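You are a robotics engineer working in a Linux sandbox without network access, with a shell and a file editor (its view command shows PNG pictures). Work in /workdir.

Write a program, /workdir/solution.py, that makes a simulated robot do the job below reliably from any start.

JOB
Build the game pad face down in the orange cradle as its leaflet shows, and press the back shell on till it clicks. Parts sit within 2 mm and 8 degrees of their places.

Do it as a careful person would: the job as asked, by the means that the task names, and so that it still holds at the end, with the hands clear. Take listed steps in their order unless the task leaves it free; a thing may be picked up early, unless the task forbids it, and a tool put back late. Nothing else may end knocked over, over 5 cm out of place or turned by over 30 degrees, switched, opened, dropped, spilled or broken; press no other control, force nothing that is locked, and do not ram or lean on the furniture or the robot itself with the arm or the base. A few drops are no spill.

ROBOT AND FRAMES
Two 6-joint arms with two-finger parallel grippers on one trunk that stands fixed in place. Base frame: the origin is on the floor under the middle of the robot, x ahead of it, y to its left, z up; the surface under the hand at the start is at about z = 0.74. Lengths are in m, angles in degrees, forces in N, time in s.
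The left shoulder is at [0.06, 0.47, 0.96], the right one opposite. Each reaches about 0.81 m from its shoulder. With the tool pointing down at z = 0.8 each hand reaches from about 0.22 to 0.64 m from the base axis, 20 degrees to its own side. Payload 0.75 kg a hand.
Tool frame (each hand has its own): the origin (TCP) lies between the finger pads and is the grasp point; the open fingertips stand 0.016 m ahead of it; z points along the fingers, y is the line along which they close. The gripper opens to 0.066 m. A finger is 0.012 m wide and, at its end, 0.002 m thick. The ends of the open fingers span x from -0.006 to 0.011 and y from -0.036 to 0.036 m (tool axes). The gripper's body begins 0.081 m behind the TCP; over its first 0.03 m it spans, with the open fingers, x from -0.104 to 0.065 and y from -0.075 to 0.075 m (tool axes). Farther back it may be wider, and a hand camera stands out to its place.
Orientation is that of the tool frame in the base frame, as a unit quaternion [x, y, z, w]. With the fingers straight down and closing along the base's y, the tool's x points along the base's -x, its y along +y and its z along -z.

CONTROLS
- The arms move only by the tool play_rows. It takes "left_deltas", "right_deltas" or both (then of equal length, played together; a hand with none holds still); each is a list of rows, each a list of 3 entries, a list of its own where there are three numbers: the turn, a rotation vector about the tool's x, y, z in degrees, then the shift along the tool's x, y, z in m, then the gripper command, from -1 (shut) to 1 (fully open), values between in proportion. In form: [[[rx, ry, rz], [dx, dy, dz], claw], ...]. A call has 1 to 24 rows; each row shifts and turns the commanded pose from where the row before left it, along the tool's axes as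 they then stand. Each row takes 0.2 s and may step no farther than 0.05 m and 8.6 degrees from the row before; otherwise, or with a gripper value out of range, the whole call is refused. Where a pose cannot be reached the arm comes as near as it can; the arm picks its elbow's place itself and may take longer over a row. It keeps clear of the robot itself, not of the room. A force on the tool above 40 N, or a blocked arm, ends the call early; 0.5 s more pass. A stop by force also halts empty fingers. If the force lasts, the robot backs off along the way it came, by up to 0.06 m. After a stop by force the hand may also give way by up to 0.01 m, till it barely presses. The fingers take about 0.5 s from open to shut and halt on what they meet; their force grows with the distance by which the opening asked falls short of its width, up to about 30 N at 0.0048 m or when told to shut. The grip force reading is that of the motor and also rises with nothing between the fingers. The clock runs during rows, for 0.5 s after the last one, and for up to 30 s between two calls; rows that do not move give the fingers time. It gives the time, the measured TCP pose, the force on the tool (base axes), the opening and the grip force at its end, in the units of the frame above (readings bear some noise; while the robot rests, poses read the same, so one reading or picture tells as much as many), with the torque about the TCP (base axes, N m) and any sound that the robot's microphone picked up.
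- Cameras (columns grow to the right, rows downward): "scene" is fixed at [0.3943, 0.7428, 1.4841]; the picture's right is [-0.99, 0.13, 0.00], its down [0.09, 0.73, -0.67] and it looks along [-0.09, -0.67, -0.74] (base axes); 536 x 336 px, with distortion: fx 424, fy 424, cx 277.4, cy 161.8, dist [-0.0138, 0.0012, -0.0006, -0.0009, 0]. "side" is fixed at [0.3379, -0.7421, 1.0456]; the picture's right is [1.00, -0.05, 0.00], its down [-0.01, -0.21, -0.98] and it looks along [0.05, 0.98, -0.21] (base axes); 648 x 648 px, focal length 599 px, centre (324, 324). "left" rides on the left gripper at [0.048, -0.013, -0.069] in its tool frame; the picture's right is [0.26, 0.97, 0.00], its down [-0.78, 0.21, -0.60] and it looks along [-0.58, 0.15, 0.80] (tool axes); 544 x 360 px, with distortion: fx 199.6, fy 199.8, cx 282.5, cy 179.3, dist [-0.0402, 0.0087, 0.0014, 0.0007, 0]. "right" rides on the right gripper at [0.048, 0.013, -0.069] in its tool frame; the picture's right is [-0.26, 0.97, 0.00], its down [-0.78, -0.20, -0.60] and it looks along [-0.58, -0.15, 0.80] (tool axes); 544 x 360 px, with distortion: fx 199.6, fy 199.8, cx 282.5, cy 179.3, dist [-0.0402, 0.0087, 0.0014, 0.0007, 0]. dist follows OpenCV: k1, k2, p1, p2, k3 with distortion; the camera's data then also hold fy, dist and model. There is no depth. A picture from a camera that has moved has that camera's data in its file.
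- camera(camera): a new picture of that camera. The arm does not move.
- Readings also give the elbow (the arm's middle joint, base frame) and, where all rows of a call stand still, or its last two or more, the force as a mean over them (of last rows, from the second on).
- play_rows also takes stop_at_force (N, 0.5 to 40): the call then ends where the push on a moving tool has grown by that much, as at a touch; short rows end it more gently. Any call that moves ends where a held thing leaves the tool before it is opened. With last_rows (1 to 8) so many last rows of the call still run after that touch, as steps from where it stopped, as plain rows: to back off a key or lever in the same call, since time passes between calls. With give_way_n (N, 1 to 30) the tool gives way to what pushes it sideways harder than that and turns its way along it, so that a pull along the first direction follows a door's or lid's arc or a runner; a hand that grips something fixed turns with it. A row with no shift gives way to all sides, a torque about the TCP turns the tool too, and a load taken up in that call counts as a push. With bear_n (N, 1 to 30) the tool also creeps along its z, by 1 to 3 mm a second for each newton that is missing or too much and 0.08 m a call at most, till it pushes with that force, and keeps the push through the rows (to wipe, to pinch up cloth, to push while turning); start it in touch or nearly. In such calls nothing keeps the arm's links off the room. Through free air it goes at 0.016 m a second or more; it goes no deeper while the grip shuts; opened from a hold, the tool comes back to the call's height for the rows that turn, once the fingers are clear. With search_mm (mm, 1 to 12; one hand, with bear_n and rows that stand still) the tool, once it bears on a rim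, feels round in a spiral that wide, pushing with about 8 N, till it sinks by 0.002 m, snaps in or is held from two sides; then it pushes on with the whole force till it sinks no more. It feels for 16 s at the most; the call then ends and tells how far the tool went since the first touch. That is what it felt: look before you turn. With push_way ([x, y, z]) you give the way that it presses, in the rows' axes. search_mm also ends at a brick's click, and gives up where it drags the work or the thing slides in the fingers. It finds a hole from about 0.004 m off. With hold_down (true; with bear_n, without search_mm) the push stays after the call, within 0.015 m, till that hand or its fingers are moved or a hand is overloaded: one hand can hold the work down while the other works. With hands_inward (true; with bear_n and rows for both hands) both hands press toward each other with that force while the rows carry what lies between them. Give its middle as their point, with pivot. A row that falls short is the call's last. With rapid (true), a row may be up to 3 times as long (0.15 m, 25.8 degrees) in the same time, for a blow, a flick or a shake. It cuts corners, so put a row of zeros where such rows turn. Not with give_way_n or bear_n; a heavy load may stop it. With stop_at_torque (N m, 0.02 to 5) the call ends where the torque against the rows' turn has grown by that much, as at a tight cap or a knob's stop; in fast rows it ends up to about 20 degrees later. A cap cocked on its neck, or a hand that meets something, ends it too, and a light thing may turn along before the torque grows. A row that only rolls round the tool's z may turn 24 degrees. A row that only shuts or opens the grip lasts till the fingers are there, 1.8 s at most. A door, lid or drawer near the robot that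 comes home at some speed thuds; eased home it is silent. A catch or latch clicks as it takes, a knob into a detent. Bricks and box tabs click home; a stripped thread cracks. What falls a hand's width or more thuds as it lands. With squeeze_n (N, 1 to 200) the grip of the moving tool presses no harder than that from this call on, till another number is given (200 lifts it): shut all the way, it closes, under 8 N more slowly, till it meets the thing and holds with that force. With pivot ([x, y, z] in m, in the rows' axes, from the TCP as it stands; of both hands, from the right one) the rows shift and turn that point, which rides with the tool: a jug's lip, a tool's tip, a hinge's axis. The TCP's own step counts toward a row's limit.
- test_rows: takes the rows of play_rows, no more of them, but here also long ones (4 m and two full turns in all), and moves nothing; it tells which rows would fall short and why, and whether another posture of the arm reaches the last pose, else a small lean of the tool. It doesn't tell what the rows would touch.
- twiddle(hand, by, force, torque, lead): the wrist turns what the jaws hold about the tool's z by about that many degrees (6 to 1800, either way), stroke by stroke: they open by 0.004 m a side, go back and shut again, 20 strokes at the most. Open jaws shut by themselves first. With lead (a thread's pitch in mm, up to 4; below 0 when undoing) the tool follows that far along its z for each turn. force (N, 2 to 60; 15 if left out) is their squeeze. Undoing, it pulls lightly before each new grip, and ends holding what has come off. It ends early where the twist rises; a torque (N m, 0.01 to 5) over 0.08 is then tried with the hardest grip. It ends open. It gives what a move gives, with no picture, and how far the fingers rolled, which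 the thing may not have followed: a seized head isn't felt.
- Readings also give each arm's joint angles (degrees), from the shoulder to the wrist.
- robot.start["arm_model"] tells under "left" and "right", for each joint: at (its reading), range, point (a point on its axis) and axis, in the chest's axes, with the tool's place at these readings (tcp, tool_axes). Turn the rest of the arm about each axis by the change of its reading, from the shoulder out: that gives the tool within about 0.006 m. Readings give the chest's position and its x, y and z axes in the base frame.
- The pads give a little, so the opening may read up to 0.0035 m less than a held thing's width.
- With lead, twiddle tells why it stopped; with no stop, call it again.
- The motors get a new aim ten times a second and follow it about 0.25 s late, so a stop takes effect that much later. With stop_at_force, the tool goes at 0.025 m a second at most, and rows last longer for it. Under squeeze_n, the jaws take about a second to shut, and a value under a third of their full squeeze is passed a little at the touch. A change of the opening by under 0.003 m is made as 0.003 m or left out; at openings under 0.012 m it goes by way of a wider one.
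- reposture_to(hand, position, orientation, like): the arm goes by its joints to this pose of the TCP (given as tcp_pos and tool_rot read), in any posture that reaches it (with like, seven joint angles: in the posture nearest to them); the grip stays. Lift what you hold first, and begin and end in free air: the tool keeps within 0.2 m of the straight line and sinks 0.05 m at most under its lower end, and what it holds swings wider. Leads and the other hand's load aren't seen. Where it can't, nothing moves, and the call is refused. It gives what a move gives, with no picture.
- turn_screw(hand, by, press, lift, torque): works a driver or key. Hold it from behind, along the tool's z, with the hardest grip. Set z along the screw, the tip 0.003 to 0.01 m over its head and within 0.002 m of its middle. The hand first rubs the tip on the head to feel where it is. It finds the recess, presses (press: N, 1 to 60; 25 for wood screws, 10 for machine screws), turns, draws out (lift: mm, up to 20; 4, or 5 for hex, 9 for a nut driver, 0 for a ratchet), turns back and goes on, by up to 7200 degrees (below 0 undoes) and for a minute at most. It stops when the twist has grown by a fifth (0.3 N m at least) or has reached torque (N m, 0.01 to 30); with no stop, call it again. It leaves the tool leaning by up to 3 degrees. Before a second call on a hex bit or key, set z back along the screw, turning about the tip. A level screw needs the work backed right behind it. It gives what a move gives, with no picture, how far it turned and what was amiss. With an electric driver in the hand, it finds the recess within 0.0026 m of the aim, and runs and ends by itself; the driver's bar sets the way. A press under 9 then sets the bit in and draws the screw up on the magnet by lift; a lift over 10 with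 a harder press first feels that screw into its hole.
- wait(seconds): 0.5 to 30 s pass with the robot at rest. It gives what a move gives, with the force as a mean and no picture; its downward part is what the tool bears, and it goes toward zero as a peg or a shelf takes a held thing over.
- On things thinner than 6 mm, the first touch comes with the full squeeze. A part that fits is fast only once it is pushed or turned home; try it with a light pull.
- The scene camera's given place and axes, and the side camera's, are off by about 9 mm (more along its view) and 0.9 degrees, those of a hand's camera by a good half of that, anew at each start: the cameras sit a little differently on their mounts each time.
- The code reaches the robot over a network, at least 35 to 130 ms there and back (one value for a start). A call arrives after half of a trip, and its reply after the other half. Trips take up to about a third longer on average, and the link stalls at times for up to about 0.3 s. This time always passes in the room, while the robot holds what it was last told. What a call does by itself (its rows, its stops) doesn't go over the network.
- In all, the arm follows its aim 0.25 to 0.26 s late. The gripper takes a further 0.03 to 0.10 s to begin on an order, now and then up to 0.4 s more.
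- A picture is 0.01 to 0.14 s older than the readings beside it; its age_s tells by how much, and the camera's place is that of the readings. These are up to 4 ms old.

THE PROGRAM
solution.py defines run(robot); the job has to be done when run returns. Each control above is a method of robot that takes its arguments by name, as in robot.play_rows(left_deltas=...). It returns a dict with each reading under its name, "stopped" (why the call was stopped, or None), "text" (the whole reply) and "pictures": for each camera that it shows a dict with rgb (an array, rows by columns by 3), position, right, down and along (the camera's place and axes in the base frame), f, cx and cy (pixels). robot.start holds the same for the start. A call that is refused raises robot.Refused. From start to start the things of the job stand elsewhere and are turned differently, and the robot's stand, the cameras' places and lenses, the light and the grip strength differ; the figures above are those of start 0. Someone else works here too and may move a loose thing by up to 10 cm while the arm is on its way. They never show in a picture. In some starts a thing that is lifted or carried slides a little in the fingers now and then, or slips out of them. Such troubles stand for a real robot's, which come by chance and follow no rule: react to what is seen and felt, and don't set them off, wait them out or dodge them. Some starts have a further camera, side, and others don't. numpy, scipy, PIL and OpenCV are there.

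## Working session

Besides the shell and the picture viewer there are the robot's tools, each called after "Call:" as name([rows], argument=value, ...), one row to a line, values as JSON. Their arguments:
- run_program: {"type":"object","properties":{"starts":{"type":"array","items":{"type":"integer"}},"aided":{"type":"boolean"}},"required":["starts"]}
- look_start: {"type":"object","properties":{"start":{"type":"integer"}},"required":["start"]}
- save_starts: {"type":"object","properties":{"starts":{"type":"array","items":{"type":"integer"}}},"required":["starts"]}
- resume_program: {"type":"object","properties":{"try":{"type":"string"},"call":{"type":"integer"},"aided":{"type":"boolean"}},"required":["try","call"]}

Start 0 reads:
time_s: 0.0
left_tcp_pos: [0.3459, 0.2365, 1.0806]
left_tool_rot: [0.001, 1.0, 0.007, -0.008]
left_contact_force: [-0.5, -0.3, 0.0]
left_moment: [-0.01, 0.01, -0.02]
left_gripper_width: 0.066
left_gripper_force: 0.0
left_joint angles: [39.3, 2.8, 0.0, 82.6, 0.0, 95.8, 39.2]
left_elbow: [0.1179, 0.4232, 1.2571]
right_tcp_pos: [0.338, -0.1006, 1.0367]
right_tool_rot: [-0.003, 1.0, -0.009, -0.007]
right_contact_force: [0.3, 0.3, 0.3]
right_moment: [-0.01, -0.01, -0.01]
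right_gripper_width: 0.066
right_gripper_force: 0.0
right_joint angles: [53.0, 22.0, 0.0, 64.1, 0.0, 95.3, 52.6]
right_elbow: [0.161, -0.336, 1.216]
chest position: [0.0001, 0.0001, 0.96]
chest axes: [[1.0, 0.0, 0.0], [0.0, 1.0, 0.0], [0.0, 0.0, 1.0]]
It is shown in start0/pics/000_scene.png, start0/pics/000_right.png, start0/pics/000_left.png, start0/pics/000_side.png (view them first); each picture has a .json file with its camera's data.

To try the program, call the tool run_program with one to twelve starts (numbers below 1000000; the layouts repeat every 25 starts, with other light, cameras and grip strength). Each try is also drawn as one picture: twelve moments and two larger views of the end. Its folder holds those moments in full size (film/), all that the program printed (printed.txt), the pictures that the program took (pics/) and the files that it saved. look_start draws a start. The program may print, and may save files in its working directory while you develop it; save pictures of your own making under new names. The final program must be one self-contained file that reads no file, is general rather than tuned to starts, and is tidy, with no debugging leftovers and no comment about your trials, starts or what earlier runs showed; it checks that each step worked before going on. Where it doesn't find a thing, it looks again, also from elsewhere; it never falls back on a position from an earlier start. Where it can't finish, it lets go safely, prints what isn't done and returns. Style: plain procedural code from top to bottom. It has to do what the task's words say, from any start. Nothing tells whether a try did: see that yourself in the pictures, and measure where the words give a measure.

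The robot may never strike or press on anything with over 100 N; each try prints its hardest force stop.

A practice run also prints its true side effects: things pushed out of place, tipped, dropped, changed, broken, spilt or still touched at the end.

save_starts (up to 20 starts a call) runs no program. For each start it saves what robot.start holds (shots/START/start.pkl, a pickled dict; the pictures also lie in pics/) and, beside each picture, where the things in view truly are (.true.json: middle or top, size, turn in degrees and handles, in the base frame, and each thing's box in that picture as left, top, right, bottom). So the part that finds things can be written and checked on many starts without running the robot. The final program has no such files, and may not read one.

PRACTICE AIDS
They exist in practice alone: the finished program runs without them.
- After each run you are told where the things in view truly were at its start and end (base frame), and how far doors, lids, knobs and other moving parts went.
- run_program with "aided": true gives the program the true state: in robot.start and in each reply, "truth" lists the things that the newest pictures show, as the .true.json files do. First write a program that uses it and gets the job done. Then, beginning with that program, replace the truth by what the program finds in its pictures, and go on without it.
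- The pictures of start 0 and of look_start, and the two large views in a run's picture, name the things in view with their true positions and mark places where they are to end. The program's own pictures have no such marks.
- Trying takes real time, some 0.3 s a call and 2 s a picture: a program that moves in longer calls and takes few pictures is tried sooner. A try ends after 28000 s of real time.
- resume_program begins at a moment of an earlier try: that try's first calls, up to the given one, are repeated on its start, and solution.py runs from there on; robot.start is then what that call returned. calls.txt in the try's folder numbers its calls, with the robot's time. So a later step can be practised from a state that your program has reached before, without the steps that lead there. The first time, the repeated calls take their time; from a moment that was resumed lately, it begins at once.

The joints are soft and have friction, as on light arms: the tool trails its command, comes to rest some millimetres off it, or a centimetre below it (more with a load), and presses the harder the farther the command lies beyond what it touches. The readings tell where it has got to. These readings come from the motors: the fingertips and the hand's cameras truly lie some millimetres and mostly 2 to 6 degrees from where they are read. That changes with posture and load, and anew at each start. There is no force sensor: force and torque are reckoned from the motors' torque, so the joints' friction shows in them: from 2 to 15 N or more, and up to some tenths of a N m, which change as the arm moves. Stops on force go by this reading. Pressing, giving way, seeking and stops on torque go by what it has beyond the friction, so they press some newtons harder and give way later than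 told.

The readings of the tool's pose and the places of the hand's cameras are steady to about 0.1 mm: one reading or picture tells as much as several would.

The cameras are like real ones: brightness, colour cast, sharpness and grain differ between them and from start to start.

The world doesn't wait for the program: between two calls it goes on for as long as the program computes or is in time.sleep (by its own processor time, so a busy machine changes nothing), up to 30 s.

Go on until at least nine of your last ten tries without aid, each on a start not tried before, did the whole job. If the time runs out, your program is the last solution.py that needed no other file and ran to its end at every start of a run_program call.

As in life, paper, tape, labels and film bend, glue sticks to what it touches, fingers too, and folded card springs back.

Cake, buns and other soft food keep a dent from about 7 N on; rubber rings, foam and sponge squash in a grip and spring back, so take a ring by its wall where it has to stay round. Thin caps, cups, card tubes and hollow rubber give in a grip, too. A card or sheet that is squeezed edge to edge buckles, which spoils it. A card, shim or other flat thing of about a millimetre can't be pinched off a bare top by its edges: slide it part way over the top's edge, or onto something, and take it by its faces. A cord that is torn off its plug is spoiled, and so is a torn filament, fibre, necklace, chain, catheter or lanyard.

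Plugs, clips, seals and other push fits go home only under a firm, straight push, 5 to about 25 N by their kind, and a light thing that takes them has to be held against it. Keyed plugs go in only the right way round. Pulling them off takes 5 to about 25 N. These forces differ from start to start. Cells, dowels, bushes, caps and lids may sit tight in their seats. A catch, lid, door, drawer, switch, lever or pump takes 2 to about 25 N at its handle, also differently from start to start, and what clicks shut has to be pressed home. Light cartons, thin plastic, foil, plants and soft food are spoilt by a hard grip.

```bash
cd /workdir && ls -laR . | head -50 && for f in start0/pics/*.json; do echo $f; cat $f; echo; done; nproc; free -g; python3 -c "import cv2, scipy, numpy; print(cv2.__version__, scipy.__version__, numpy.__version__)"
```

```text
.:
total 16
drwxr-xr-x  4 agent agent 4096 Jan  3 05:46 .
drwxr-xr-x 22 root  root  4096 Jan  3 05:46 ..
drwxr-xr-x  2 agent agent 4096 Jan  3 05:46 pics
drwxr-xr-x  3 agent agent 4096 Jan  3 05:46 start0

./pics:
total 8
drwxr-xr-x 2 agent agent 4096 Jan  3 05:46 .
drwxr-xr-x 4 agent agent 4096 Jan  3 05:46 ..

./start0:
total 12
drwxr-xr-x 3 agent agent 4096 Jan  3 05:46 .
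drwxr-xr-x 4 agent agent 4096 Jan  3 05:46 ..
drwxr-xr-x 2 agent agent 4096 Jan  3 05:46 pics

./start0/pics:
total 1460
drwxr-xr-x 2 agent agent   4096 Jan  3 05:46 .
drwxr-xr-x 3 agent agent   4096 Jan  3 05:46 ..
-rw-r--r-- 1 agent agent    276 Jan  1  1970 000_left.json
-rw-r--r-- 1 agent agent 265203 Jan  1  1970 000_left.png
-rw-r--r-- 1 agent agent    276 Jan  1  1970 000_right.json
-rw-r--r-- 1 agent agent 271285 Jan  1  1970 000_right.png
-rw-r--r-- 1 agent agent    278 Jan  1  1970 000_scene.json
-rw-r--r-- 1 agent agent 313031 Jan  1  1970 000_scene.png
-rw-r--r-- 1 agent agent    198 Jan  1  1970 000_side.json
-rw-r--r-- 1 agent agent 610776 Jan  1  1970 000_side.png
start0/pics/000_left.json
{"position": [0.2986, 0.2227, 1.1498], "right": [-0.2552, 0.9667, 0.0192], "down": [0.7857, 0.1957, 0.5869], "along": [0.5636, 0.1649, -0.8095], "f": 199.6, "cx": 282.5, "cy": 179.3, "fy": 199.8, "dist": [-0.0402, 0.0087, 0.0014, 0.0007, 0], "model": "radial", "age_s": 0.036}
start0/pics/000_right.json
{"position": [0.29, -0.086, 1.1054], "right": [0.2495, 0.9682, -0.0199], "down": [0.7856, -0.1903, 0.5887], "along": [0.5662, -0.1624, -0.8081], "f": 199.6, "cx": 282.5, "cy": 179.3, "fy": 199.8, "dist": [-0.0402, 0.0087, 0.0014, 0.0007, 0], "model": "radial", "age_s": 0.036}
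start0/pics/000_scene.json
{"position": [0.3943, 0.7428, 1.4841], "right": [-0.9918, 0.1279, 0.0], "down": [0.0945, 0.7325, -0.6742], "along": [-0.0862, -0.6686, -0.7386], "f": 424.0, "cx": 277.4, "cy": 161.8, "fy": 424.0, "dist": [-0.0138, 0.0012, -0.0006, -0.0009, 0], "model": "radial", "age_s": 0.036}
start0/pics/000_side.json
{"position": [0.3379, -0.7421, 1.0456], "right": [0.9986, -0.0526, 0.0], "down": [-0.011, -0.2094, -0.9778], "along": [0.0515, 0.9764, -0.2097], "f": 598.8, "cx": 324.0, "cy": 324.0, "age_s": 0.031}
2
               total        used        free      shared  buff/cache   available
Mem:               3           0           3           0           0           3
Swap:              0           0           0
4.12.0 1.16.1 2.3.5
```

View /workdir/start0/pics/000_scene.png

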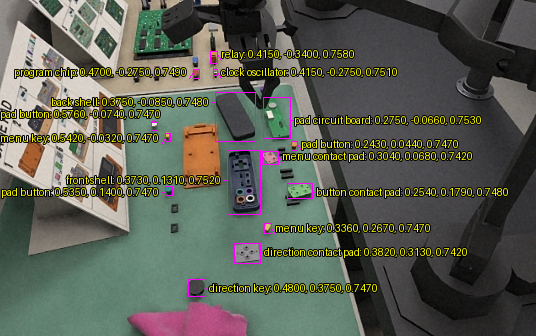

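View /workdir/start0/pics/000_right.png

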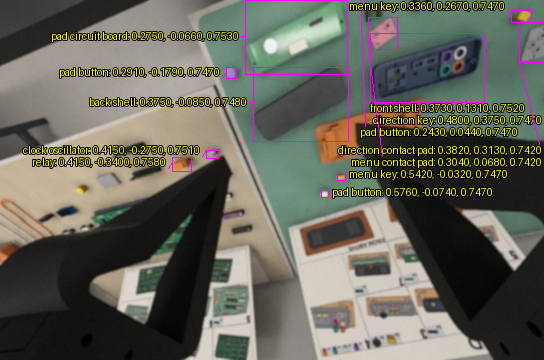

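View /workdir/start0/pics/000_left.png

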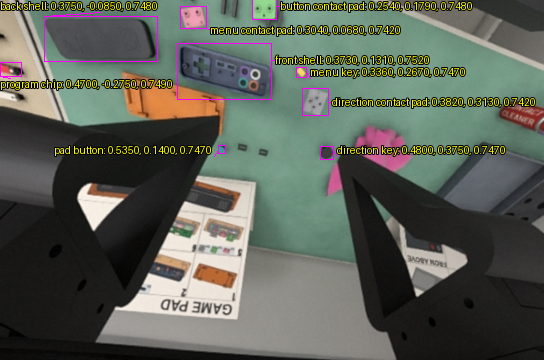

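View /workdir/start0/pics/000_side.png

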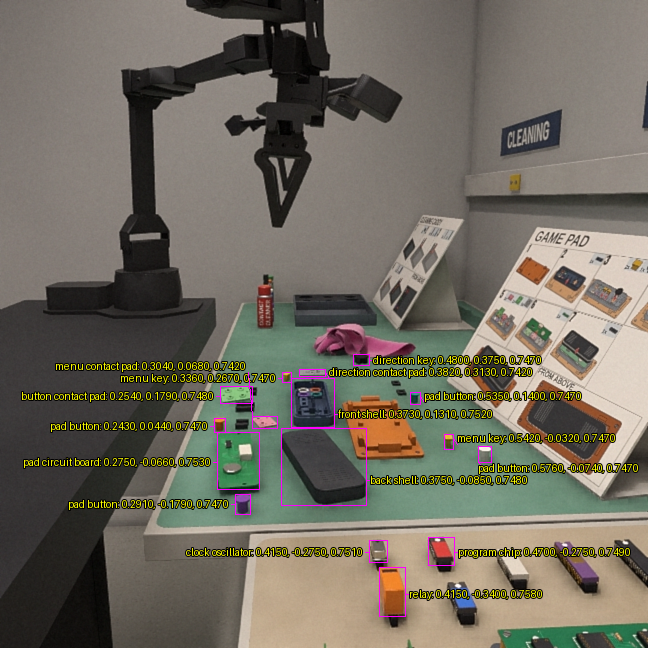

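Call:
save_starts(starts=[0,1,2,3,4,5,6,7,8,9,10,11,12,13,14,15,16,17,18,19])

```text
shots/0: start.pkl, pics/000_scene.true.json, pics/000_right.true.json, pics/000_left.true.json, pics/000_side.true.json
shots/1: start.pkl, pics/000_scene.true.json, pics/000_right.true.json, pics/000_left.true.json, pics/000_side.true.json
shots/2: start.pkl, pics/000_scene.true.json, pics/000_right.true.json, pics/000_left.true.json, pics/000_side.true.json
shots/3: start.pkl, pics/000_scene.true.json, pics/000_right.true.json, pics/000_left.true.json, pics/000_side.true.json
shots/4: start.pkl, pics/000_scene.true.json, pics/000_right.true.json, pics/000_left.true.json, pics/000_side.true.json
shots/5: start.pkl, pics/000_scene.true.json, pics/000_right.true.json, pics/000_left.true.json, pics/000_side.true.json
shots/6: start.pkl, pics/000_scene.true.json, pics/000_right.true.json, pics/000_left.true.json, pics/000_side.true.json
shots/7: start.pkl, pics/000_scene.true.json, pics/000_right.true.json, pics/000_left.true.json, pics/000_side.true.json
shots/8: start.pkl, pics/000_scene.true.json, pics/000_right.true.json, pics/000_left.true.json, pics/000_side.true.json
shots/9: start.pkl, pics/000_scene.true.json, pics/000_right.true.json, pics/000_left.true.json, pics/000_side.true.json
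shots/10: start.pkl, pics/000_scene.true.json, pics/000_right.true.json, pics/000_left.true.json, pics/000_side.true.json
shots/11: start.pkl, pics/000_scene.true.json, pics/000_right.true.json, pics/000_left.true.json, pics/000_side.true.json
shots/12: start.pkl, pics/000_scene.true.json, pics/000_right.true.json, pics/000_left.true.json, pics/000_side.true.json
shots/13: start.pkl, pics/000_scene.true.json, pics/000_right.true.json, pics/000_left.true.json, pics/000_side.true.json
shots/14: start.pkl, pics/000_scene.true.json, pics/000_right.true.json, pics/000_left.true.json, pics/000_side.true.json
shots/15: start.pkl, pics/000_scene.true.json, pics/000_right.true.json, pics/000_left.true.json, pics/000_side.true.json
shots/16: start.pkl, pics/000_scene.true.json, pics/000_right.true.json, pics/000_left.true.json, pics/000_side.true.json
shots/17: start.pkl, pics/000_scene.true.json, pics/000_right.true.json, pics/000_left.true.json, pics/000_side.true.json
shots/18: start.pkl, pics/000_scene.true.json, pics/000_right.true.json, pics/000_left.true.json, pics/000_side.true.json
shots/19: start.pkl, pics/000_scene.true.json, pics/000_right.true.json, pics/000_left.true.json, pics/000_side.true.json
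```

Call:
save_starts(starts=[20,21,22,23,24,25,26,27,28,29])

```text
shots/20: start.pkl, pics/000_scene.true.json, pics/000_right.true.json, pics/000_left.true.json, pics/000_side.true.json
shots/21: start.pkl, pics/000_scene.true.json, pics/000_right.true.json, pics/000_left.true.json, pics/000_side.true.json
shots/22: start.pkl, pics/000_scene.true.json, pics/000_right.true.json, pics/000_left.true.json, pics/000_side.true.json
shots/23: start.pkl, pics/000_scene.true.json, pics/000_right.true.json, pics/000_left.true.json, pics/000_side.true.json
shots/24: start.pkl, pics/000_scene.true.json, pics/000_right.true.json, pics/000_left.true.json, pics/000_side.true.json
shots/25: start.pkl, pics/000_scene.true.json, pics/000_right.true.json, pics/000_left.true.json, pics/000_side.true.json
shots/26: start.pkl, pics/000_scene.true.json, pics/000_right.true.json, pics/000_left.true.json, pics/000_side.true.json
shots/27: start.pkl, pics/000_scene.true.json, pics/000_right.true.json, pics/000_left.true.json, pics/000_side.true.json
shots/28: start.pkl, pics/000_scene.true.json, pics/000_right.true.json, pics/000_left.true.json, pics/000_side.true.json
shots/29: start.pkl, pics/000_scene.true.json, pics/000_right.true.json, pics/000_left.true.json, pics/000_side.true.json
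```

```bash
cd /workdir && ls shots/0 shots/0/pics; cat shots/0/pics/000_scene.true.json | python3 -m json.tool | head -150; python3 -c "
import pickle
s=pickle.load(open('shots/0/start.pkl','rb'))
for k,v in s.items():
    if k=='pictures':
        for c,p in v.items():
            print(c,{a:(b.shape if a=='rgb' else b) for a,b in p.items()})
    else: print(k,repr(v))
"
```

```text
shots/0:
pics
start.pkl

shots/0/pics:
000_left.json
000_left.png
000_left.true.json
000_right.json
000_right.png
000_right.true.json
000_scene.json
000_scene.png
000_scene.true.json
000_side.json
000_side.png
000_side.true.json
{
    "time_s": 0.0,
    "things": [
        {
            "name": "front shell",
            "centre": [
                0.373,
                0.131,
                0.752
            ],
            "size": [
                0.168,
                0.058,
                0.023
            ],
            "yaw": -89.0,
            "tilt": 0,
            "foot_top_z": [
                0.74,
                0.763
            ],
            "box": [
                227,
                150,
                260,
                214
            ]
        },
        {
            "name": "direction key",
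            "centre": [
                0.48,
                0.375,
                0.747
            ],
            "size": [
                0.03,
                0.03,
                0.015
            ],
            "yaw": 54.0,
            "tilt": 0,
            "foot_top_z": [
                0.74,
                0.755
            ],
            "box": [
                188,
                279,
                205,
                296
            ]
        },
        {
            "name": "pad button",
            "centre": [
                0.243,
                0.044,
                0.747
            ],
            "size": [
                0.015,
                0.015,
                0.015
            ],
            "yaw": 41.0,
            "tilt": 0,
            "foot_top_z": [
                0.74,
                0.755
            ],
            "box": [
                291,
                141,
                297,
                150
            ]
        },
        {
            "name": "pad button",
            "centre": [
                0.535,
                0.14,
                0.747
            ],
            "size": [
                0.015,
                0.015,
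                0.015
            ],
            "yaw": -109.0,
            "tilt": 0,
            "foot_top_z": [
                0.74,
                0.755
            ],
            "box": [
                165,
                186,
                172,
                195
            ]
        },
        {
            "name": "pad button",
            "centre": [
                0.576,
                -0.074,
                0.747
            ],
            "size": [
                0.015,
                0.015,
                0.015
            ],
            "yaw": 21.0,
            "tilt": 0,
            "foot_top_z": [
                0.74,
                0.755
            ],
            "box": [
                151,
                122,
                157,
                130
            ]
        },
        {
            "name": "pad button",
            "centre": [
                0.291,
                -0.179,
                0.747
            ],
            "size": [
                0.015,
                0.015,
                0.015
            ],
            "yaw": 47.0,
            "tilt": 0,
            "foot_top_z": [
                0.74,
                0.755
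            ]
        },
        {
            "name": "menu key",
            "centre": [
stopped None
text 'time_s: 0.0\nleft_tcp_pos: [0.3459, 0.2365, 1.0806]\nleft_tool_rot: [0.001, 1.0, 0.007, -0.008]\nleft_contact_force: [-0.5, -0.3, 0.0]\nleft_moment: [-0.01, 0.01, -0.02]\nleft_gripper_width: 0.066\nleft_gripper_force: 0.0\nleft_joint angles: [39.3, 2.8, 0.0, 82.6, 0.0, 95.8, 39.2]\nleft_elbow: [0.1179, 0.4232, 1.2571]\nright_tcp_pos: [0.338, -0.1006, 1.0367]\nright_tool_rot: [-0.003, 1.0, -0.009, -0.007]\nright_contact_force: [0.3, 0.3, 0.3]\nright_moment: [-0.01, -0.01, -0.01]\nright_gripper_width: 0.066\nright_gripper_force: 0.0\nright_joint angles: [53.0, 22.0, 0.0, 64.1, 0.0, 95.3, 52.6]\nright_elbow: [0.161, -0.336, 1.216]\nchest position: [0.0001, 0.0001, 0.96]\nchest axes: [[1.0, 0.0, 0.0], [0.0, 1.0, 0.0], [0.0, 0.0, 1.0]]'
time_s 0.0
left_tcp_pos [0.3459, 0.2365, 1.0806]
left_tool_rot [0.001, 1.0, 0.007, -0.008]
left_contact_force [-0.5, -0.3, 0.0]
left_moment [-0.01, 0.01, -0.02]
left_gripper_width 0.066
left_gripper_force 0.0
left_joint angles [39.3, 2.8, 0.0, 82.6, 0.0, 95.8, 39.2]
left_elbow [0.1179, 0.4232, 1.2571]
right_tcp_pos [0.338, -0.1006, 1.0367]
right_tool_rot [-0.003, 1.0, -0.009, -0.007]
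right_contact_force [0.3, 0.3, 0.3]
right_moment [-0.01, -0.01, -0.01]
right_gripper_width 0.066
right_gripper_force 0.0
right_joint angles [53.0, 22.0, 0.0, 64.1, 0.0, 95.3, 52.6]
right_elbow [0.161, -0.336, 1.216]
chest position [0.0001, 0.0001, 0.96]
chest axes [[1.0, 0.0, 0.0], [0.0, 1.0, 0.0], [0.0, 0.0, 1.0]]
scene {'position': array([0.3943, 0.7428, 1.4841]), 'right': array([-0.9918,  0.1279,  0.    ]), 'down': array([ 0.0945,  0.7325, -0.6742]), 'along': array([-0.0862, -0.6686, -0.7386]), 'f': 424.0, 'cx': 277.4, 'cy': 161.8, 'fy': 424.0, 'dist': array([-0.0138,  0.0012, -0.0006, -0.0009,  0.    ]), 'model': 'radial', 'age_s': 0.036, 'rgb': (336, 536, 3)}
right {'position': array([ 0.29  , -0.086 ,  1.1054]), 'right': array([ 0.2495,  0.9682, -0.0199]), 'down': array([ 0.7856, -0.1903,  0.5887]), 'along': array([ 0.5662, -0.1624, -0.8081]), 'f': 199.6, 'cx': 282.5, 'cy': 179.3, 'fy': 199.8, 'dist': array([-0.0402,  0.0087,  0.0014,  0.0007,  0.    ]), 'model': 'radial', 'age_s': 0.036, 'rgb': (360, 544, 3)}
left {'position': array([0.2986, 0.2227, 1.1498]), 'right': array([-0.2552,  0.9667,  0.0192]), 'down': array([0.7857, 0.1957, 0.5869]), 'along': array([ 0.5636,  0.1649, -0.8095]), 'f': 199.6, 'cx': 282.5, 'cy': 179.3, 'fy': 199.8, 'dist': array([-0.0402,  0.0087,  0.0014,  0.0007,  0.    ]), 'model': 'radial', 'age_s': 0.036, 'rgb': (360, 544, 3)}
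side {'position': array([ 0.3379, -0.7421,  1.0456]), 'right': array([ 0.9986, -0.0526,  0.    ]), 'down': array([-0.011 , -0.2094, -0.9778]), 'along': array([ 0.0515,  0.9764, -0.2097]), 'f': 598.8, 'cx': 324.0, 'cy': 324.0, 'age_s': 0.031, 'rgb': (648, 648, 3)}
arm_model {'left': {'at': [39.28, 2.85, 0.01, 82.64, -0.04, 95.77, 39.17], 'range': [[-175.0, 175.0], [-104.0, 70.0], [0.0, 0.0], [2.0, 178.0], [-175.0, 175.0], [-105.0, 126.0], [-175.0, 175.0]], 'point': [[0.06, 0.47, -0.0481], [0.06, 0.47, 0.0], [0.06, 0.47, 0.0], [0.1176, 0.4229, 0.2967], [0.2719, 0.2967, 0.3124], [0.3491, 0.2336, 0.3203], [0.3474, 0.2351, 0.2156]], 'axis': [[0.0, 0.0, -1.0], [0.6331, 0.7741, 0.0], [0.0, 0.0, 0.0], [0.6331, 0.7741, 0.0], [-0.7717, 0.6311, -0.0787], [0.633, 0.7741, 0.0008], [0.0164, -0.0144, 0.9998]], 'slides': [False, False, False, False, False, False, False], 'tcp': [0.3459, 0.2365, 0.1206], 'tool_axes': [[-0.9999, 0.0009, 0.0157], [0.0011, 0.9999, 0.0144], [-0.0157, 0.0144, -0.9998]]}, 'right': {'at': [53.03, 22.02, 0.01, 64.05, 0.03, 95.26, 52.64], 'range': [[-175.0, 175.0], [-104.0, 70.0], [0.0, 0.0], [2.0, 178.0], [-175.0, 175.0], [-105.0, 126.0], [-175.0, 175.0]], 'point': [[0.06, -0.47, -0.048], [0.06, -0.47, 0.0], [0.06, -0.47, 0.0], [0.1608, -0.336, 0.2558], [0.2809, -0.1766, 0.2695], [0.3409, -0.0969, 0.2763], [0.3394, -0.0988, 0.1716]], 'axis': [[0.0, 0.0, 1.0], [-0.7989, 0.6015, 0.0], [0.0, 0.0, 0.0], [-0.7989, 0.6015, 0.0], [0.6, 0.797, 0.0685], [-0.7989, 0.6014, 0.0006], [-0.0144, -0.0182, -0.9997]], 'slides': [False, False, False, False, False, False, False], 'tcp': [0.3381, -0.1006, 0.0767], 'tool_axes': [[-0.9999, -0.0058, 0.0137], [-0.0061, 0.9998, -0.0181], [-0.0136, -0.0181, -0.9997]]}}
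```

```bash
cd /workdir && mkdir -p tools && cat > tools/truth.py <<'E'
import json,glob,sys
def load(s):
    out={}
    for f in sorted(glob.glob(f'/workdir/shots/{s}/pics/*.true.json')):
        d=json.load(open(f))
        for t in d['things']:
            t=dict(t); t.pop('box',None)
            out[(t['name'],tuple(t.get('centre',t.get('top',[]))))]=t
        for k in d:
            if k not in('things','time_s'): out[(k,)]=d[k]
    return list(out.values())
if __name__=='__main__':
    for s in sys.argv[1:]:
        print('---',s)
        for t in load(s): print(t)
E
python3 tools/truth.py 0 1 2 25
python3 - <<'E'
import pickle,numpy as np,cv2
ims=[]
for s in range(25):
    d=pickle.load(open(f'/workdir/shots/{s}/start.pkl','rb'))
    p=d['pictures']
    print(s,list(p),p['scene']['position'],p['scene']['along'],p['scene']['f'],p['scene']['rgb'].shape,p['left']['f'],p['left']['rgb'].shape,d['left_tcp_pos'],d['right_tcp_pos'],d['chest position'], p['side']['position'] if 'side' in p else '')
E
```

```text
--- 0
{'name': 'front shell', 'centre': [0.373, 0.131, 0.752], 'size': [0.168, 0.058, 0.023], 'yaw': -89.0, 'tilt': 0, 'foot_top_z': [0.74, 0.763]}
{'name': 'direction key', 'centre': [0.48, 0.375, 0.747], 'size': [0.03, 0.03, 0.015], 'yaw': 54.0, 'tilt': 0, 'foot_top_z': [0.74, 0.755]}
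{'name': 'pad button', 'centre': [0.243, 0.044, 0.747], 'size': [0.015, 0.015, 0.015], 'yaw': 41.0, 'tilt': 0, 'foot_top_z': [0.74, 0.755]}
{'name': 'pad button', 'centre': [0.535, 0.14, 0.747], 'size': [0.015, 0.015, 0.015], 'yaw': -109.0, 'tilt': 0, 'foot_top_z': [0.74, 0.755]}
{'name': 'pad button', 'centre': [0.576, -0.074, 0.747], 'size': [0.015, 0.015, 0.015], 'yaw': 21.0, 'tilt': 0, 'foot_top_z': [0.74, 0.755]}
{'name': 'pad button', 'centre': [0.291, -0.179, 0.747], 'size': [0.015, 0.015, 0.015], 'yaw': 47.0, 'tilt': 0, 'foot_top_z': [0.74, 0.755]}
{'name': 'menu key', 'centre': [0.542, -0.032, 0.747], 'size': [0.015, 0.01, 0.014], 'yaw': 83.0, 'tilt': 0, 'foot_top_z': [0.74, 0.754]}
{'name': 'menu key', 'centre': [0.336, 0.267, 0.747], 'size': [0.015, 0.01, 0.014], 'yaw': 60.0, 'tilt': 0, 'foot_top_z': [0.74, 0.754]}
{'name': 'direction contact pad', 'centre': [0.382, 0.313, 0.742], 'size': [0.038, 0.046, 0.004], 'yaw': -91.0, 'tilt': 0, 'foot_top_z': [0.74, 0.744]}
{'name': 'button contact pad', 'centre': [0.254, 0.179, 0.748], 'size': [0.038, 0.046, 0.004], 'yaw': -77.0, 'tilt': 14, 'foot_top_z': [0.74, 0.756]}
{'name': 'menu contact pad', 'centre': [0.304, 0.068, 0.742], 'size': [0.036, 0.026, 0.004], 'yaw': -69.0, 'tilt': 0, 'foot_top_z': [0.74, 0.744]}
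{'name': 'pad circuit board', 'centre': [0.275, -0.066, 0.753], 'size': [0.153, 0.043, 0.011], 'yaw': -83.0, 'tilt': 0, 'foot_top_z': [0.748, 0.759]}
{'name': 'back shell', 'centre': [0.375, -0.085, 0.748], 'size': [0.168, 0.058, 0.017], 'yaw': -76.0, 'tilt': 0, 'foot_top_z': [0.74, 0.757]}
{'name': 'clock oscillator', 'centre': [0.415, -0.275, 0.751], 'size': [0.021, 0.012, 0.011], 'yaw': -90.0, 'tilt': 0, 'foot_top_z': [0.746, 0.757]}
{'name': 'program chip', 'centre': [0.47, -0.275, 0.749], 'size': [0.031, 0.016, 0.008], 'yaw': -90.0, 'tilt': 0, 'foot_top_z': [0.746, 0.753]}
{'name': 'relay', 'centre': [0.415, -0.34, 0.758], 'size': [0.028, 0.015, 0.024], 'yaw': -90.0, 'tilt': 0, 'foot_top_z': [0.746, 0.77]}
--- 1
{'name': 'front shell', 'centre': [0.358, 0.082, 0.752], 'size': [0.168, 0.058, 0.023], 'yaw': -96.0, 'tilt': 0, 'foot_top_z': [0.74, 0.763]}
{'name': 'direction key', 'centre': [0.479, 0.237, 0.747], 'size': [0.03, 0.03, 0.015], 'yaw': -80.0, 'tilt': 0, 'foot_top_z': [0.74, 0.755]}
{'name': 'pad button', 'centre': [0.227, -0.079, 0.747], 'size': [0.015, 0.015, 0.015], 'yaw': 67.0, 'tilt': 0, 'foot_top_z': [0.74, 0.755]}
{'name': 'pad button', 'centre': [0.455, 0.12, 0.747], 'size': [0.015, 0.015, 0.015], 'yaw': -156.0, 'tilt': 0, 'foot_top_z': [0.74, 0.755]}
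{'name': 'pad button', 'centre': [0.354, -0.24, 0.747], 'size': [0.015, 0.015, 0.015], 'yaw': 46.0, 'tilt': 0, 'foot_top_z': [0.74, 0.755]}
{'name': 'pad button', 'centre': [0.513, -0.125, 0.747], 'size': [0.015, 0.015, 0.015], 'yaw': -52.0, 'tilt': 0, 'foot_top_z': [0.74, 0.755]}
{'name': 'menu key', 'centre': [0.323, 0.219, 0.747], 'size': [0.015, 0.01, 0.014], 'yaw': 103.0, 'tilt': 0, 'foot_top_z': [0.74, 0.754]}
{'name': 'menu key', 'centre': [0.557, 0.007, 0.747], 'size': [0.015, 0.01, 0.014], 'yaw': 53.0, 'tilt': 0, 'foot_top_z': [0.74, 0.754]}
{'name': 'direction contact pad', 'centre': [0.263, 0.099, 0.75], 'size': [0.038, 0.046, 0.004], 'yaw': -70.0, 'tilt': 0, 'foot_top_z': [0.748, 0.752]}
{'name': 'button contact pad', 'centre': [0.279, 0.027, 0.75], 'size': [0.038, 0.046, 0.004], 'yaw': -87.0, 'tilt': 0, 'foot_top_z': [0.748, 0.752]}
{'name': 'menu contact pad', 'centre': [0.247, -0.031, 0.742], 'size': [0.036, 0.026, 0.004], 'yaw': -111.0, 'tilt': 0, 'foot_top_z': [0.74, 0.744]}
{'name': 'pad circuit board', 'centre': [0.265, -0.186, 0.753], 'size': [0.153, 0.043, 0.011], 'yaw': -73.0, 'tilt': 0, 'foot_top_z': [0.748, 0.759]}
{'name': 'back shell', 'centre': [0.358, -0.111, 0.748], 'size': [0.168, 0.058, 0.017], 'yaw': 88.0, 'tilt': 0, 'foot_top_z': [0.74, 0.757]}
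{'name': 'pink cloth', 'centre': [0.466, 0.383, 0.759], 'corners': [[0.402, 0.338, 0.745], [0.597, 0.32, 0.757], [0.597, 0.32, 0.757], [0.428, 0.467, 0.76]], 'top_z': 0.795, 'own_corners': [[0.438, 0.345, 0.741], [0.393, 0.415, 0.76], [0.396, 0.358, 0.757], [0.597, 0.32, 0.757]], 'lies_open': 0.23}
{'name': 'leaflet', 'centre': [0.729, 0.019, 0.873], 'size': [0.42, 0.193, 0.265], 'yaw': -77.0, 'tilt': 0, 'foot_top_z': [0.74, 1.005]}
{'name': 'clock oscillator', 'centre': [0.415, -0.375, 0.751], 'size': [0.021, 0.012, 0.011], 'yaw': -90.0, 'tilt': 0, 'foot_top_z': [0.746, 0.757]}
--- 2
{'name': 'front shell', 'centre': [0.391, 0.059, 0.752], 'size': [0.168, 0.058, 0.023], 'yaw': -91.0, 'tilt': 0, 'foot_top_z': [0.74, 0.763]}
{'name': 'direction key', 'centre': [0.294, 0.199, 0.747], 'size': [0.03, 0.03, 0.015], 'yaw': 86.0, 'tilt': 0, 'foot_top_z': [0.74, 0.755]}
{'name': 'pad button', 'centre': [0.283, -0.276, 0.747], 'size': [0.015, 0.015, 0.015], 'yaw': -124.0, 'tilt': 0, 'foot_top_z': [0.74, 0.755]}
{'name': 'pad button', 'centre': [0.571, -0.028, 0.747], 'size': [0.015, 0.015, 0.015], 'yaw': 9.0, 'tilt': 0, 'foot_top_z': [0.74, 0.755]}
{'name': 'pad button', 'centre': [0.332, 0.135, 0.747], 'size': [0.015, 0.015, 0.015], 'yaw': -47.0, 'tilt': 0, 'foot_top_z': [0.74, 0.755]}
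{'name': 'pad button', 'centre': [0.547, 0.04, 0.747], 'size': [0.015, 0.015, 0.015], 'yaw': 56.0, 'tilt': 0, 'foot_top_z': [0.74, 0.755]}
{'name': 'menu key', 'centre': [0.496, 0.182, 0.747], 'size': [0.015, 0.01, 0.014], 'yaw': -68.0, 'tilt': 0, 'foot_top_z': [0.74, 0.754]}
{'name': 'menu key', 'centre': [0.367, 0.17, 0.747], 'size': [0.015, 0.01, 0.014], 'yaw': 17.0, 'tilt': 0, 'foot_top_z': [0.74, 0.754]}
{'name': 'direction contact pad', 'centre': [0.278, 0.1, 0.75], 'size': [0.038, 0.046, 0.004], 'yaw': -80.0, 'tilt': 0, 'foot_top_z': [0.748, 0.752]}
{'name': 'button contact pad', 'centre': [0.261, 0.032, 0.75], 'size': [0.038, 0.046, 0.004], 'yaw': -102.0, 'tilt': 0, 'foot_top_z': [0.748, 0.752]}
{'name': 'menu contact pad', 'centre': [0.323, 0.041, 0.742], 'size': [0.036, 0.026, 0.004], 'yaw': -94.0, 'tilt': 0, 'foot_top_z': [0.74, 0.744]}
{'name': 'pad circuit board', 'centre': [0.278, -0.161, 0.753], 'size': [0.153, 0.043, 0.011], 'yaw': -95.0, 'tilt': 0, 'foot_top_z': [0.748, 0.759]}
{'name': 'back shell', 'centre': [0.362, -0.204, 0.748], 'size': [0.168, 0.058, 0.017], 'yaw': -85.0, 'tilt': 0, 'foot_top_z': [0.74, 0.757]}
{'name': 'clock oscillator', 'centre': [0.415, -0.375, 0.751], 'size': [0.021, 0.012, 0.011], 'yaw': -90.0, 'tilt': 0, 'foot_top_z': [0.746, 0.757]}
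{'name': 'pink cloth', 'centre': [0.466, 0.383, 0.759], 'corners': [[0.402, 0.338, 0.745], [0.597, 0.319, 0.757], [0.597, 0.319, 0.757], [0.428, 0.467, 0.76]], 'top_z': 0.795, 'own_corners': [[0.438, 0.344, 0.741], [0.393, 0.415, 0.76], [0.396, 0.357, 0.757], [0.597, 0.319, 0.757]], 'lies_open': 0.23}
{'name': 'program chip', 'centre': [0.47, -0.375, 0.749], 'size': [0.031, 0.016, 0.008], 'yaw': -90.0, 'tilt': 0, 'foot_top_z': [0.746, 0.753]}
--- 25
{'name': 'front shell', 'centre': [0.373, 0.131, 0.752], 'size': [0.168, 0.058, 0.023], 'yaw': -89.0, 'tilt': 0, 'foot_top_z': [0.74, 0.763]}
{'name': 'direction key', 'centre': [0.48, 0.375, 0.747], 'size': [0.03, 0.03, 0.015], 'yaw': 54.0, 'tilt': 0, 'foot_top_z': [0.74, 0.755]}
{'name': 'pad button', 'centre': [0.243, 0.044, 0.747], 'size': [0.015, 0.015, 0.015], 'yaw': 41.0, 'tilt': 0, 'foot_top_z': [0.74, 0.755]}
{'name': 'pad button', 'centre': [0.535, 0.14, 0.747], 'size': [0.015, 0.015, 0.015], 'yaw': -109.0, 'tilt': 0, 'foot_top_z': [0.74, 0.755]}
{'name': 'pad button', 'centre': [0.576, -0.074, 0.747], 'size': [0.015, 0.015, 0.015], 'yaw': 21.0, 'tilt': 0, 'foot_top_z': [0.74, 0.755]}
{'name': 'pad button', 'centre': [0.291, -0.179, 0.747], 'size': [0.015, 0.015, 0.015], 'yaw': 47.0, 'tilt': 0, 'foot_top_z': [0.74, 0.755]}
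{'name': 'menu key', 'centre': [0.542, -0.032, 0.747], 'size': [0.015, 0.01, 0.014], 'yaw': 83.0, 'tilt': 0, 'foot_top_z': [0.74, 0.754]}
{'name': 'menu key', 'centre': [0.336, 0.267, 0.747], 'size': [0.015, 0.01, 0.014], 'yaw': 60.0, 'tilt': 0, 'foot_top_z': [0.74, 0.754]}
{'name': 'direction contact pad', 'centre': [0.382, 0.313, 0.742], 'size': [0.038, 0.046, 0.004], 'yaw': -91.0, 'tilt': 0, 'foot_top_z': [0.74, 0.744]}
{'name': 'button contact pad', 'centre': [0.254, 0.179, 0.748], 'size': [0.038, 0.046, 0.004], 'yaw': -77.0, 'tilt': 14, 'foot_top_z': [0.74, 0.756]}
{'name': 'menu contact pad', 'centre': [0.304, 0.068, 0.742], 'size': [0.036, 0.026, 0.004], 'yaw': -69.0, 'tilt': 0, 'foot_top_z': [0.74, 0.744]}
{'name': 'pad circuit board', 'centre': [0.275, -0.066, 0.753], 'size': [0.153, 0.043, 0.011], 'yaw': -83.0, 'tilt': 0, 'foot_top_z': [0.748, 0.759]}
{'name': 'back shell', 'centre': [0.375, -0.085, 0.748], 'size': [0.168, 0.058, 0.017], 'yaw': -76.0, 'tilt': 0, 'foot_top_z': [0.74, 0.757]}
{'name': 'clock oscillator', 'centre': [0.415, -0.275, 0.751], 'size': [0.021, 0.012, 0.011], 'yaw': -90.0, 'tilt': 0, 'foot_top_z': [0.746, 0.757]}
{'name': 'program chip', 'centre': [0.47, -0.275, 0.749], 'size': [0.031, 0.016, 0.008], 'yaw': -90.0, 'tilt': 0, 'foot_top_z': [0.746, 0.753]}
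{'name': 'relay', 'centre': [0.415, -0.34, 0.758], 'size': [0.028, 0.015, 0.024], 'yaw': -90.0, 'tilt': 0, 'foot_top_z': [0.746, 0.77]}
0 ['scene', 'right', 'left', 'side'] [0.3943 0.7428 1.4841] [-0.0862 -0.6686 -0.7386] 424.0 (336, 536, 3) 199.6 (360, 544, 3) [0.3459, 0.2365, 1.0806] [0.338, -0.1006, 1.0367] [0.0001, 0.0001, 0.96] [ 0.3379 -0.7421  1.0456]
1 ['scene', 'right', 'left', 'side'] [-0.133   0.327   1.4787] [ 0.5813 -0.4169 -0.6987] 457.2 (336, 536, 3) 199.6 (360, 544, 3) [0.3809, 0.2246, 1.002] [0.278, -0.0759, 1.0516] [0.0002, -0.0001, 0.96] [ 0.2864 -1.1275  1.2066]
2 ['scene', 'right', 'left', 'side'] [ 0.0439 -0.1423  1.7193] [ 0.3664  0.1832 -0.9122] 405.2 (336, 536, 3) 199.6 (360, 544, 3) [0.3187, 0.1537, 1.0398] [0.3269, -0.1325, 1.0366] [-0.0001, -0.0002, 0.9599] [0.6547 0.7181 1.1777]
3 ['scene', 'right', 'left', 'side'] [0.8038 0.5109 1.3867] [-0.4816 -0.5767 -0.6599] 401.9 (336, 536, 3) 199.6 (360, 544, 3) [0.3901, 0.22, 1.0124] [0.3729, -0.1855, 0.9823] [0.0003, -0.0001, 0.96] [ 0.1379 -0.7029  1.0355]
4 ['scene', 'right', 'left', 'side'] [ 0.203  -0.7369  1.3546] [ 0.3329  0.7539 -0.5664] 444.4 (336, 536, 3) 199.6 (360, 544, 3) [0.3253, 0.1374, 1.0004] [0.3319, -0.1172, 0.9821] [0.0001, 0.0001, 0.96] [-0.2231  0.5507  1.1691]
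5 ['scene', 'right', 'left', 'side'] [0.1925 0.7336 1.3002] [ 0.2239 -0.7984 -0.5589] 457.2 (336, 536, 3) 199.6 (360, 544, 3) [0.3512, 0.2275, 1.0477] [0.3436, -0.0735, 0.9824] [0.0002, 0.0003, 0.9599] [ 0.1342 -0.6785  1.1987]
6 ['scene', 'right', 'left', 'side'] [ 0.2119 -0.737   1.361 ] [ 0.273   0.7571 -0.5935] 457.2 (336, 536, 3) 199.6 (360, 544, 3) [0.3317, 0.1215, 1.0206] [0.3892, -0.2181, 1.0312] [-0.0003, 0.0001, 0.96] [ 0.7257 -0.7491  1.0482]
7 ['scene', 'right', 'left', 'side'] [ 0.1265 -0.1258  1.7008] [ 0.2569  0.1055 -0.9607] 428.6 (336, 536, 3) 199.6 (360, 544, 3) [0.2841, 0.0533, 1.0461] [0.4148, -0.298, 1.0084] [0.0001, 0.0001, 0.9598] [ 0.19   -0.8814  1.0383]
8 ['scene', 'right', 'left', 'side'] [ 0.6825 -0.3564  1.5163] [-0.3079  0.5412 -0.7825] 391.7 (336, 536, 3) 199.6 (360, 544, 3) [0.3871, 0.2771, 0.9907] [0.3352, -0.1087, 1.0368] [0.0001, 0.0, 0.96] [0.3619 0.8191 1.2221]
9 ['scene', 'right', 'left', 'side'] [ 0.2372 -0.6645  1.4065] [ 0.2649  0.7298 -0.6303] 400.2 (336, 536, 3) 199.6 (360, 544, 3) [0.3804, 0.2507, 1.0102] [0.3358, -0.1051, 1.0429] [-0.0001, 0.0, 0.9599] [0.5273 0.7588 1.2056]
10 ['scene', 'right', 'left', 'side'] [0.1932 0.7773 1.3367] [ 0.2338 -0.7619 -0.604 ] 457.2 (336, 536, 3) 199.6 (360, 544, 3) [0.353, 0.2243, 1.0128] [0.3454, -0.0655, 0.994] [0.0002, 0.0001, 0.96] [0.7482 0.7702 1.1316]
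11 ['scene', 'right', 'left', 'side'] [0.3912 0.6482 1.4151] [-0.0073 -0.7764 -0.6302] 457.2 (336, 536, 3) 199.6 (360, 544, 3) [0.2865, 0.0382, 1.0645] [0.3376, -0.2461, 1.0166] [0.0, 0.0002, 0.9602] [ 0.1088 -0.8749  1.065 ]
12 ['scene', 'right', 'left', 'side'] [ 0.3    -0.5475  1.377 ] [ 0.129   0.7239 -0.6778] 422.5 (336, 536, 3) 199.6 (360, 544, 3) [0.4384, 0.294, 0.9964] [0.3482, -0.0466, 0.9805] [0.0001, 0.0001, 0.9602] [0.084  0.804  1.1383]
13 ['scene', 'right', 'left', 'side'] [ 0.1587 -0.1165  1.7089] [ 0.2356  0.2495 -0.9393] 447.0 (336, 536, 3) 199.6 (360, 544, 3) [0.3396, 0.2445, 1.0584] [0.3385, -0.0961, 0.9978] [0.0, 0.0001, 0.96] [ 0.1278 -0.6673  1.1584]
14 ['scene', 'right', 'left', 'side'] [ 0.6224 -0.4502  1.5464] [-0.1929  0.5235 -0.8299] 377.0 (336, 536, 3) 199.6 (360, 544, 3) [0.3218, 0.1466, 1.0085] [0.3179, -0.1531, 1.0617] [-0.0, 0.0001, 0.96] [0.3676 0.8135 1.0675]
15 ['scene', 'right', 'left', 'side'] [ 0.3099 -0.0855  1.7264] [ 0.1204  0.1815 -0.976 ] 457.2 (336, 536, 3) 199.6 (360, 544, 3) [0.3666, 0.2002, 1.0213] [0.3255, -0.1373, 1.0361] [0.0, -0.0001, 0.96] [-0.0317 -0.9472  1.3414]
16 ['scene', 'right', 'left', 'side'] [ 0.26   -0.7123  1.3721] [ 0.1566  0.7303 -0.6649] 457.2 (336, 536, 3) 199.6 (360, 544, 3) [0.3323, 0.1213, 1.0494] [0.3754, -0.2368, 1.0337] [0.0, -0.0001, 0.96] [0.0994 0.6742 1.1689]
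17 ['scene', 'right', 'left', 'side'] [ 0.0943 -0.7041  1.3457] [ 0.2786  0.7531 -0.5959] 444.9 (336, 536, 3) 199.6 (360, 544, 3) [0.2604, 0.1276, 1.0756] [0.33, -0.125, 1.0272] [-0.0001, 0.0002, 0.96] [0.6505 0.6506 1.0575]
18 ['scene', 'right', 'left', 'side'] [ 0.5912 -0.6003  1.3025] [-0.2131  0.7909 -0.5737] 407.2 (336, 536, 3) 199.6 (360, 544, 3) [0.4463, 0.2627, 0.9804] [0.267, -0.1109, 1.0625] [0.0001, -0.0002, 0.96] [0.1044 0.7633 1.0942]
19 ['scene', 'right', 'left', 'side'] [ 0.3086 -0.7228  1.4443] [ 0.2202  0.6905 -0.689 ] 457.2 (336, 536, 3) 199.6 (360, 544, 3) [0.2888, 0.0157, 1.0477] [0.3624, -0.3275, 0.98] [-0.0003, 0.0001, 0.96] [0.1447 0.7234 1.1196]
20 ['scene', 'right', 'left', 'side'] [0.1978 0.6605 1.3972] [ 0.3152 -0.7185 -0.62  ] 426.3 (336, 536, 3) 199.6 (360, 544, 3) [0.331, 0.1241, 0.9934] [0.3693, -0.1949, 1.014] [0.0001, 0.0, 0.96] [ 0.1801 -0.7341  1.1146]
21 ['scene', 'right', 'left', 'side'] [ 0.2551 -0.2357  1.7151] [ 0.1709  0.2696 -0.9477] 446.6 (336, 536, 3) 199.6 (360, 544, 3) [0.3931, 0.1402, 0.9498] [0.3973, -0.2274, 0.9791] [0.0, -0.0001, 0.9599] [ 0.0516 -1.0611  1.353 ]
22 ['scene', 'right', 'left', 'side'] [-0.2264 -0.5035  1.4158] [ 0.6082  0.4951 -0.6204] 457.2 (336, 536, 3) 199.6 (360, 544, 3) [0.2857, 0.0439, 1.0487] [0.4142, -0.3611, 1.0335] [0.0001, -0.0, 0.96] [0.3204 0.738  1.0785]
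23 ['scene', 'right', 'left', 'side'] [0.6296 0.2969 1.6869] [-0.1832 -0.33   -0.926 ] 437.3 (336, 536, 3) 199.6 (360, 544, 3) [0.31, 0.1711, 1.0585] [0.2821, -0.056, 1.0526] [-0.0001, 0.0001, 0.9601] [ 0.2898 -0.7291  1.1826]
24 ['scene', 'right', 'left', 'side'] [0.3667 0.6478 1.355 ] [ 0.0317 -0.7961 -0.6043] 428.9 (336, 536, 3) 199.6 (360, 544, 3) [0.3368, 0.1071, 0.9871] [0.4014, -0.239, 1.0013] [-0.0, -0.0001, 0.96] [ 0.0877 -0.7422  1.0354]
```

```bash
cd /workdir && mkdir -p v && python3 - <<'E'
import pickle,numpy as np,cv2
for g in range(3):
  ims=[]
  for s in range(g*9,g*9+9):
    d=pickle.load(open(f'/workdir/shots/{s}/start.pkl','rb'))
    im=d['pictures']['scene']['rgb'][:,:,::-1].copy()
    cv2.putText(im,str(s),(5,25),0,0.9,(0,255,255),2)
    ims.append(im)
  cv2.imwrite(f'v/scenes{g}.png',np.vstack([np.hstack(ims[i*3:i*3+3]) for i in range(3)]))
d=pickle.load(open(f'/workdir/shots/0/start.pkl','rb'))
im=d['pictures']['side']['rgb'][:,:,::-1]
cv2.imwrite('v/a.png',cv2.resize(im[210:530,190:648],None,fx=3.3,fy=3.3,interpolation=cv2.INTER_CUBIC))
E
```

```text
(no output)
```

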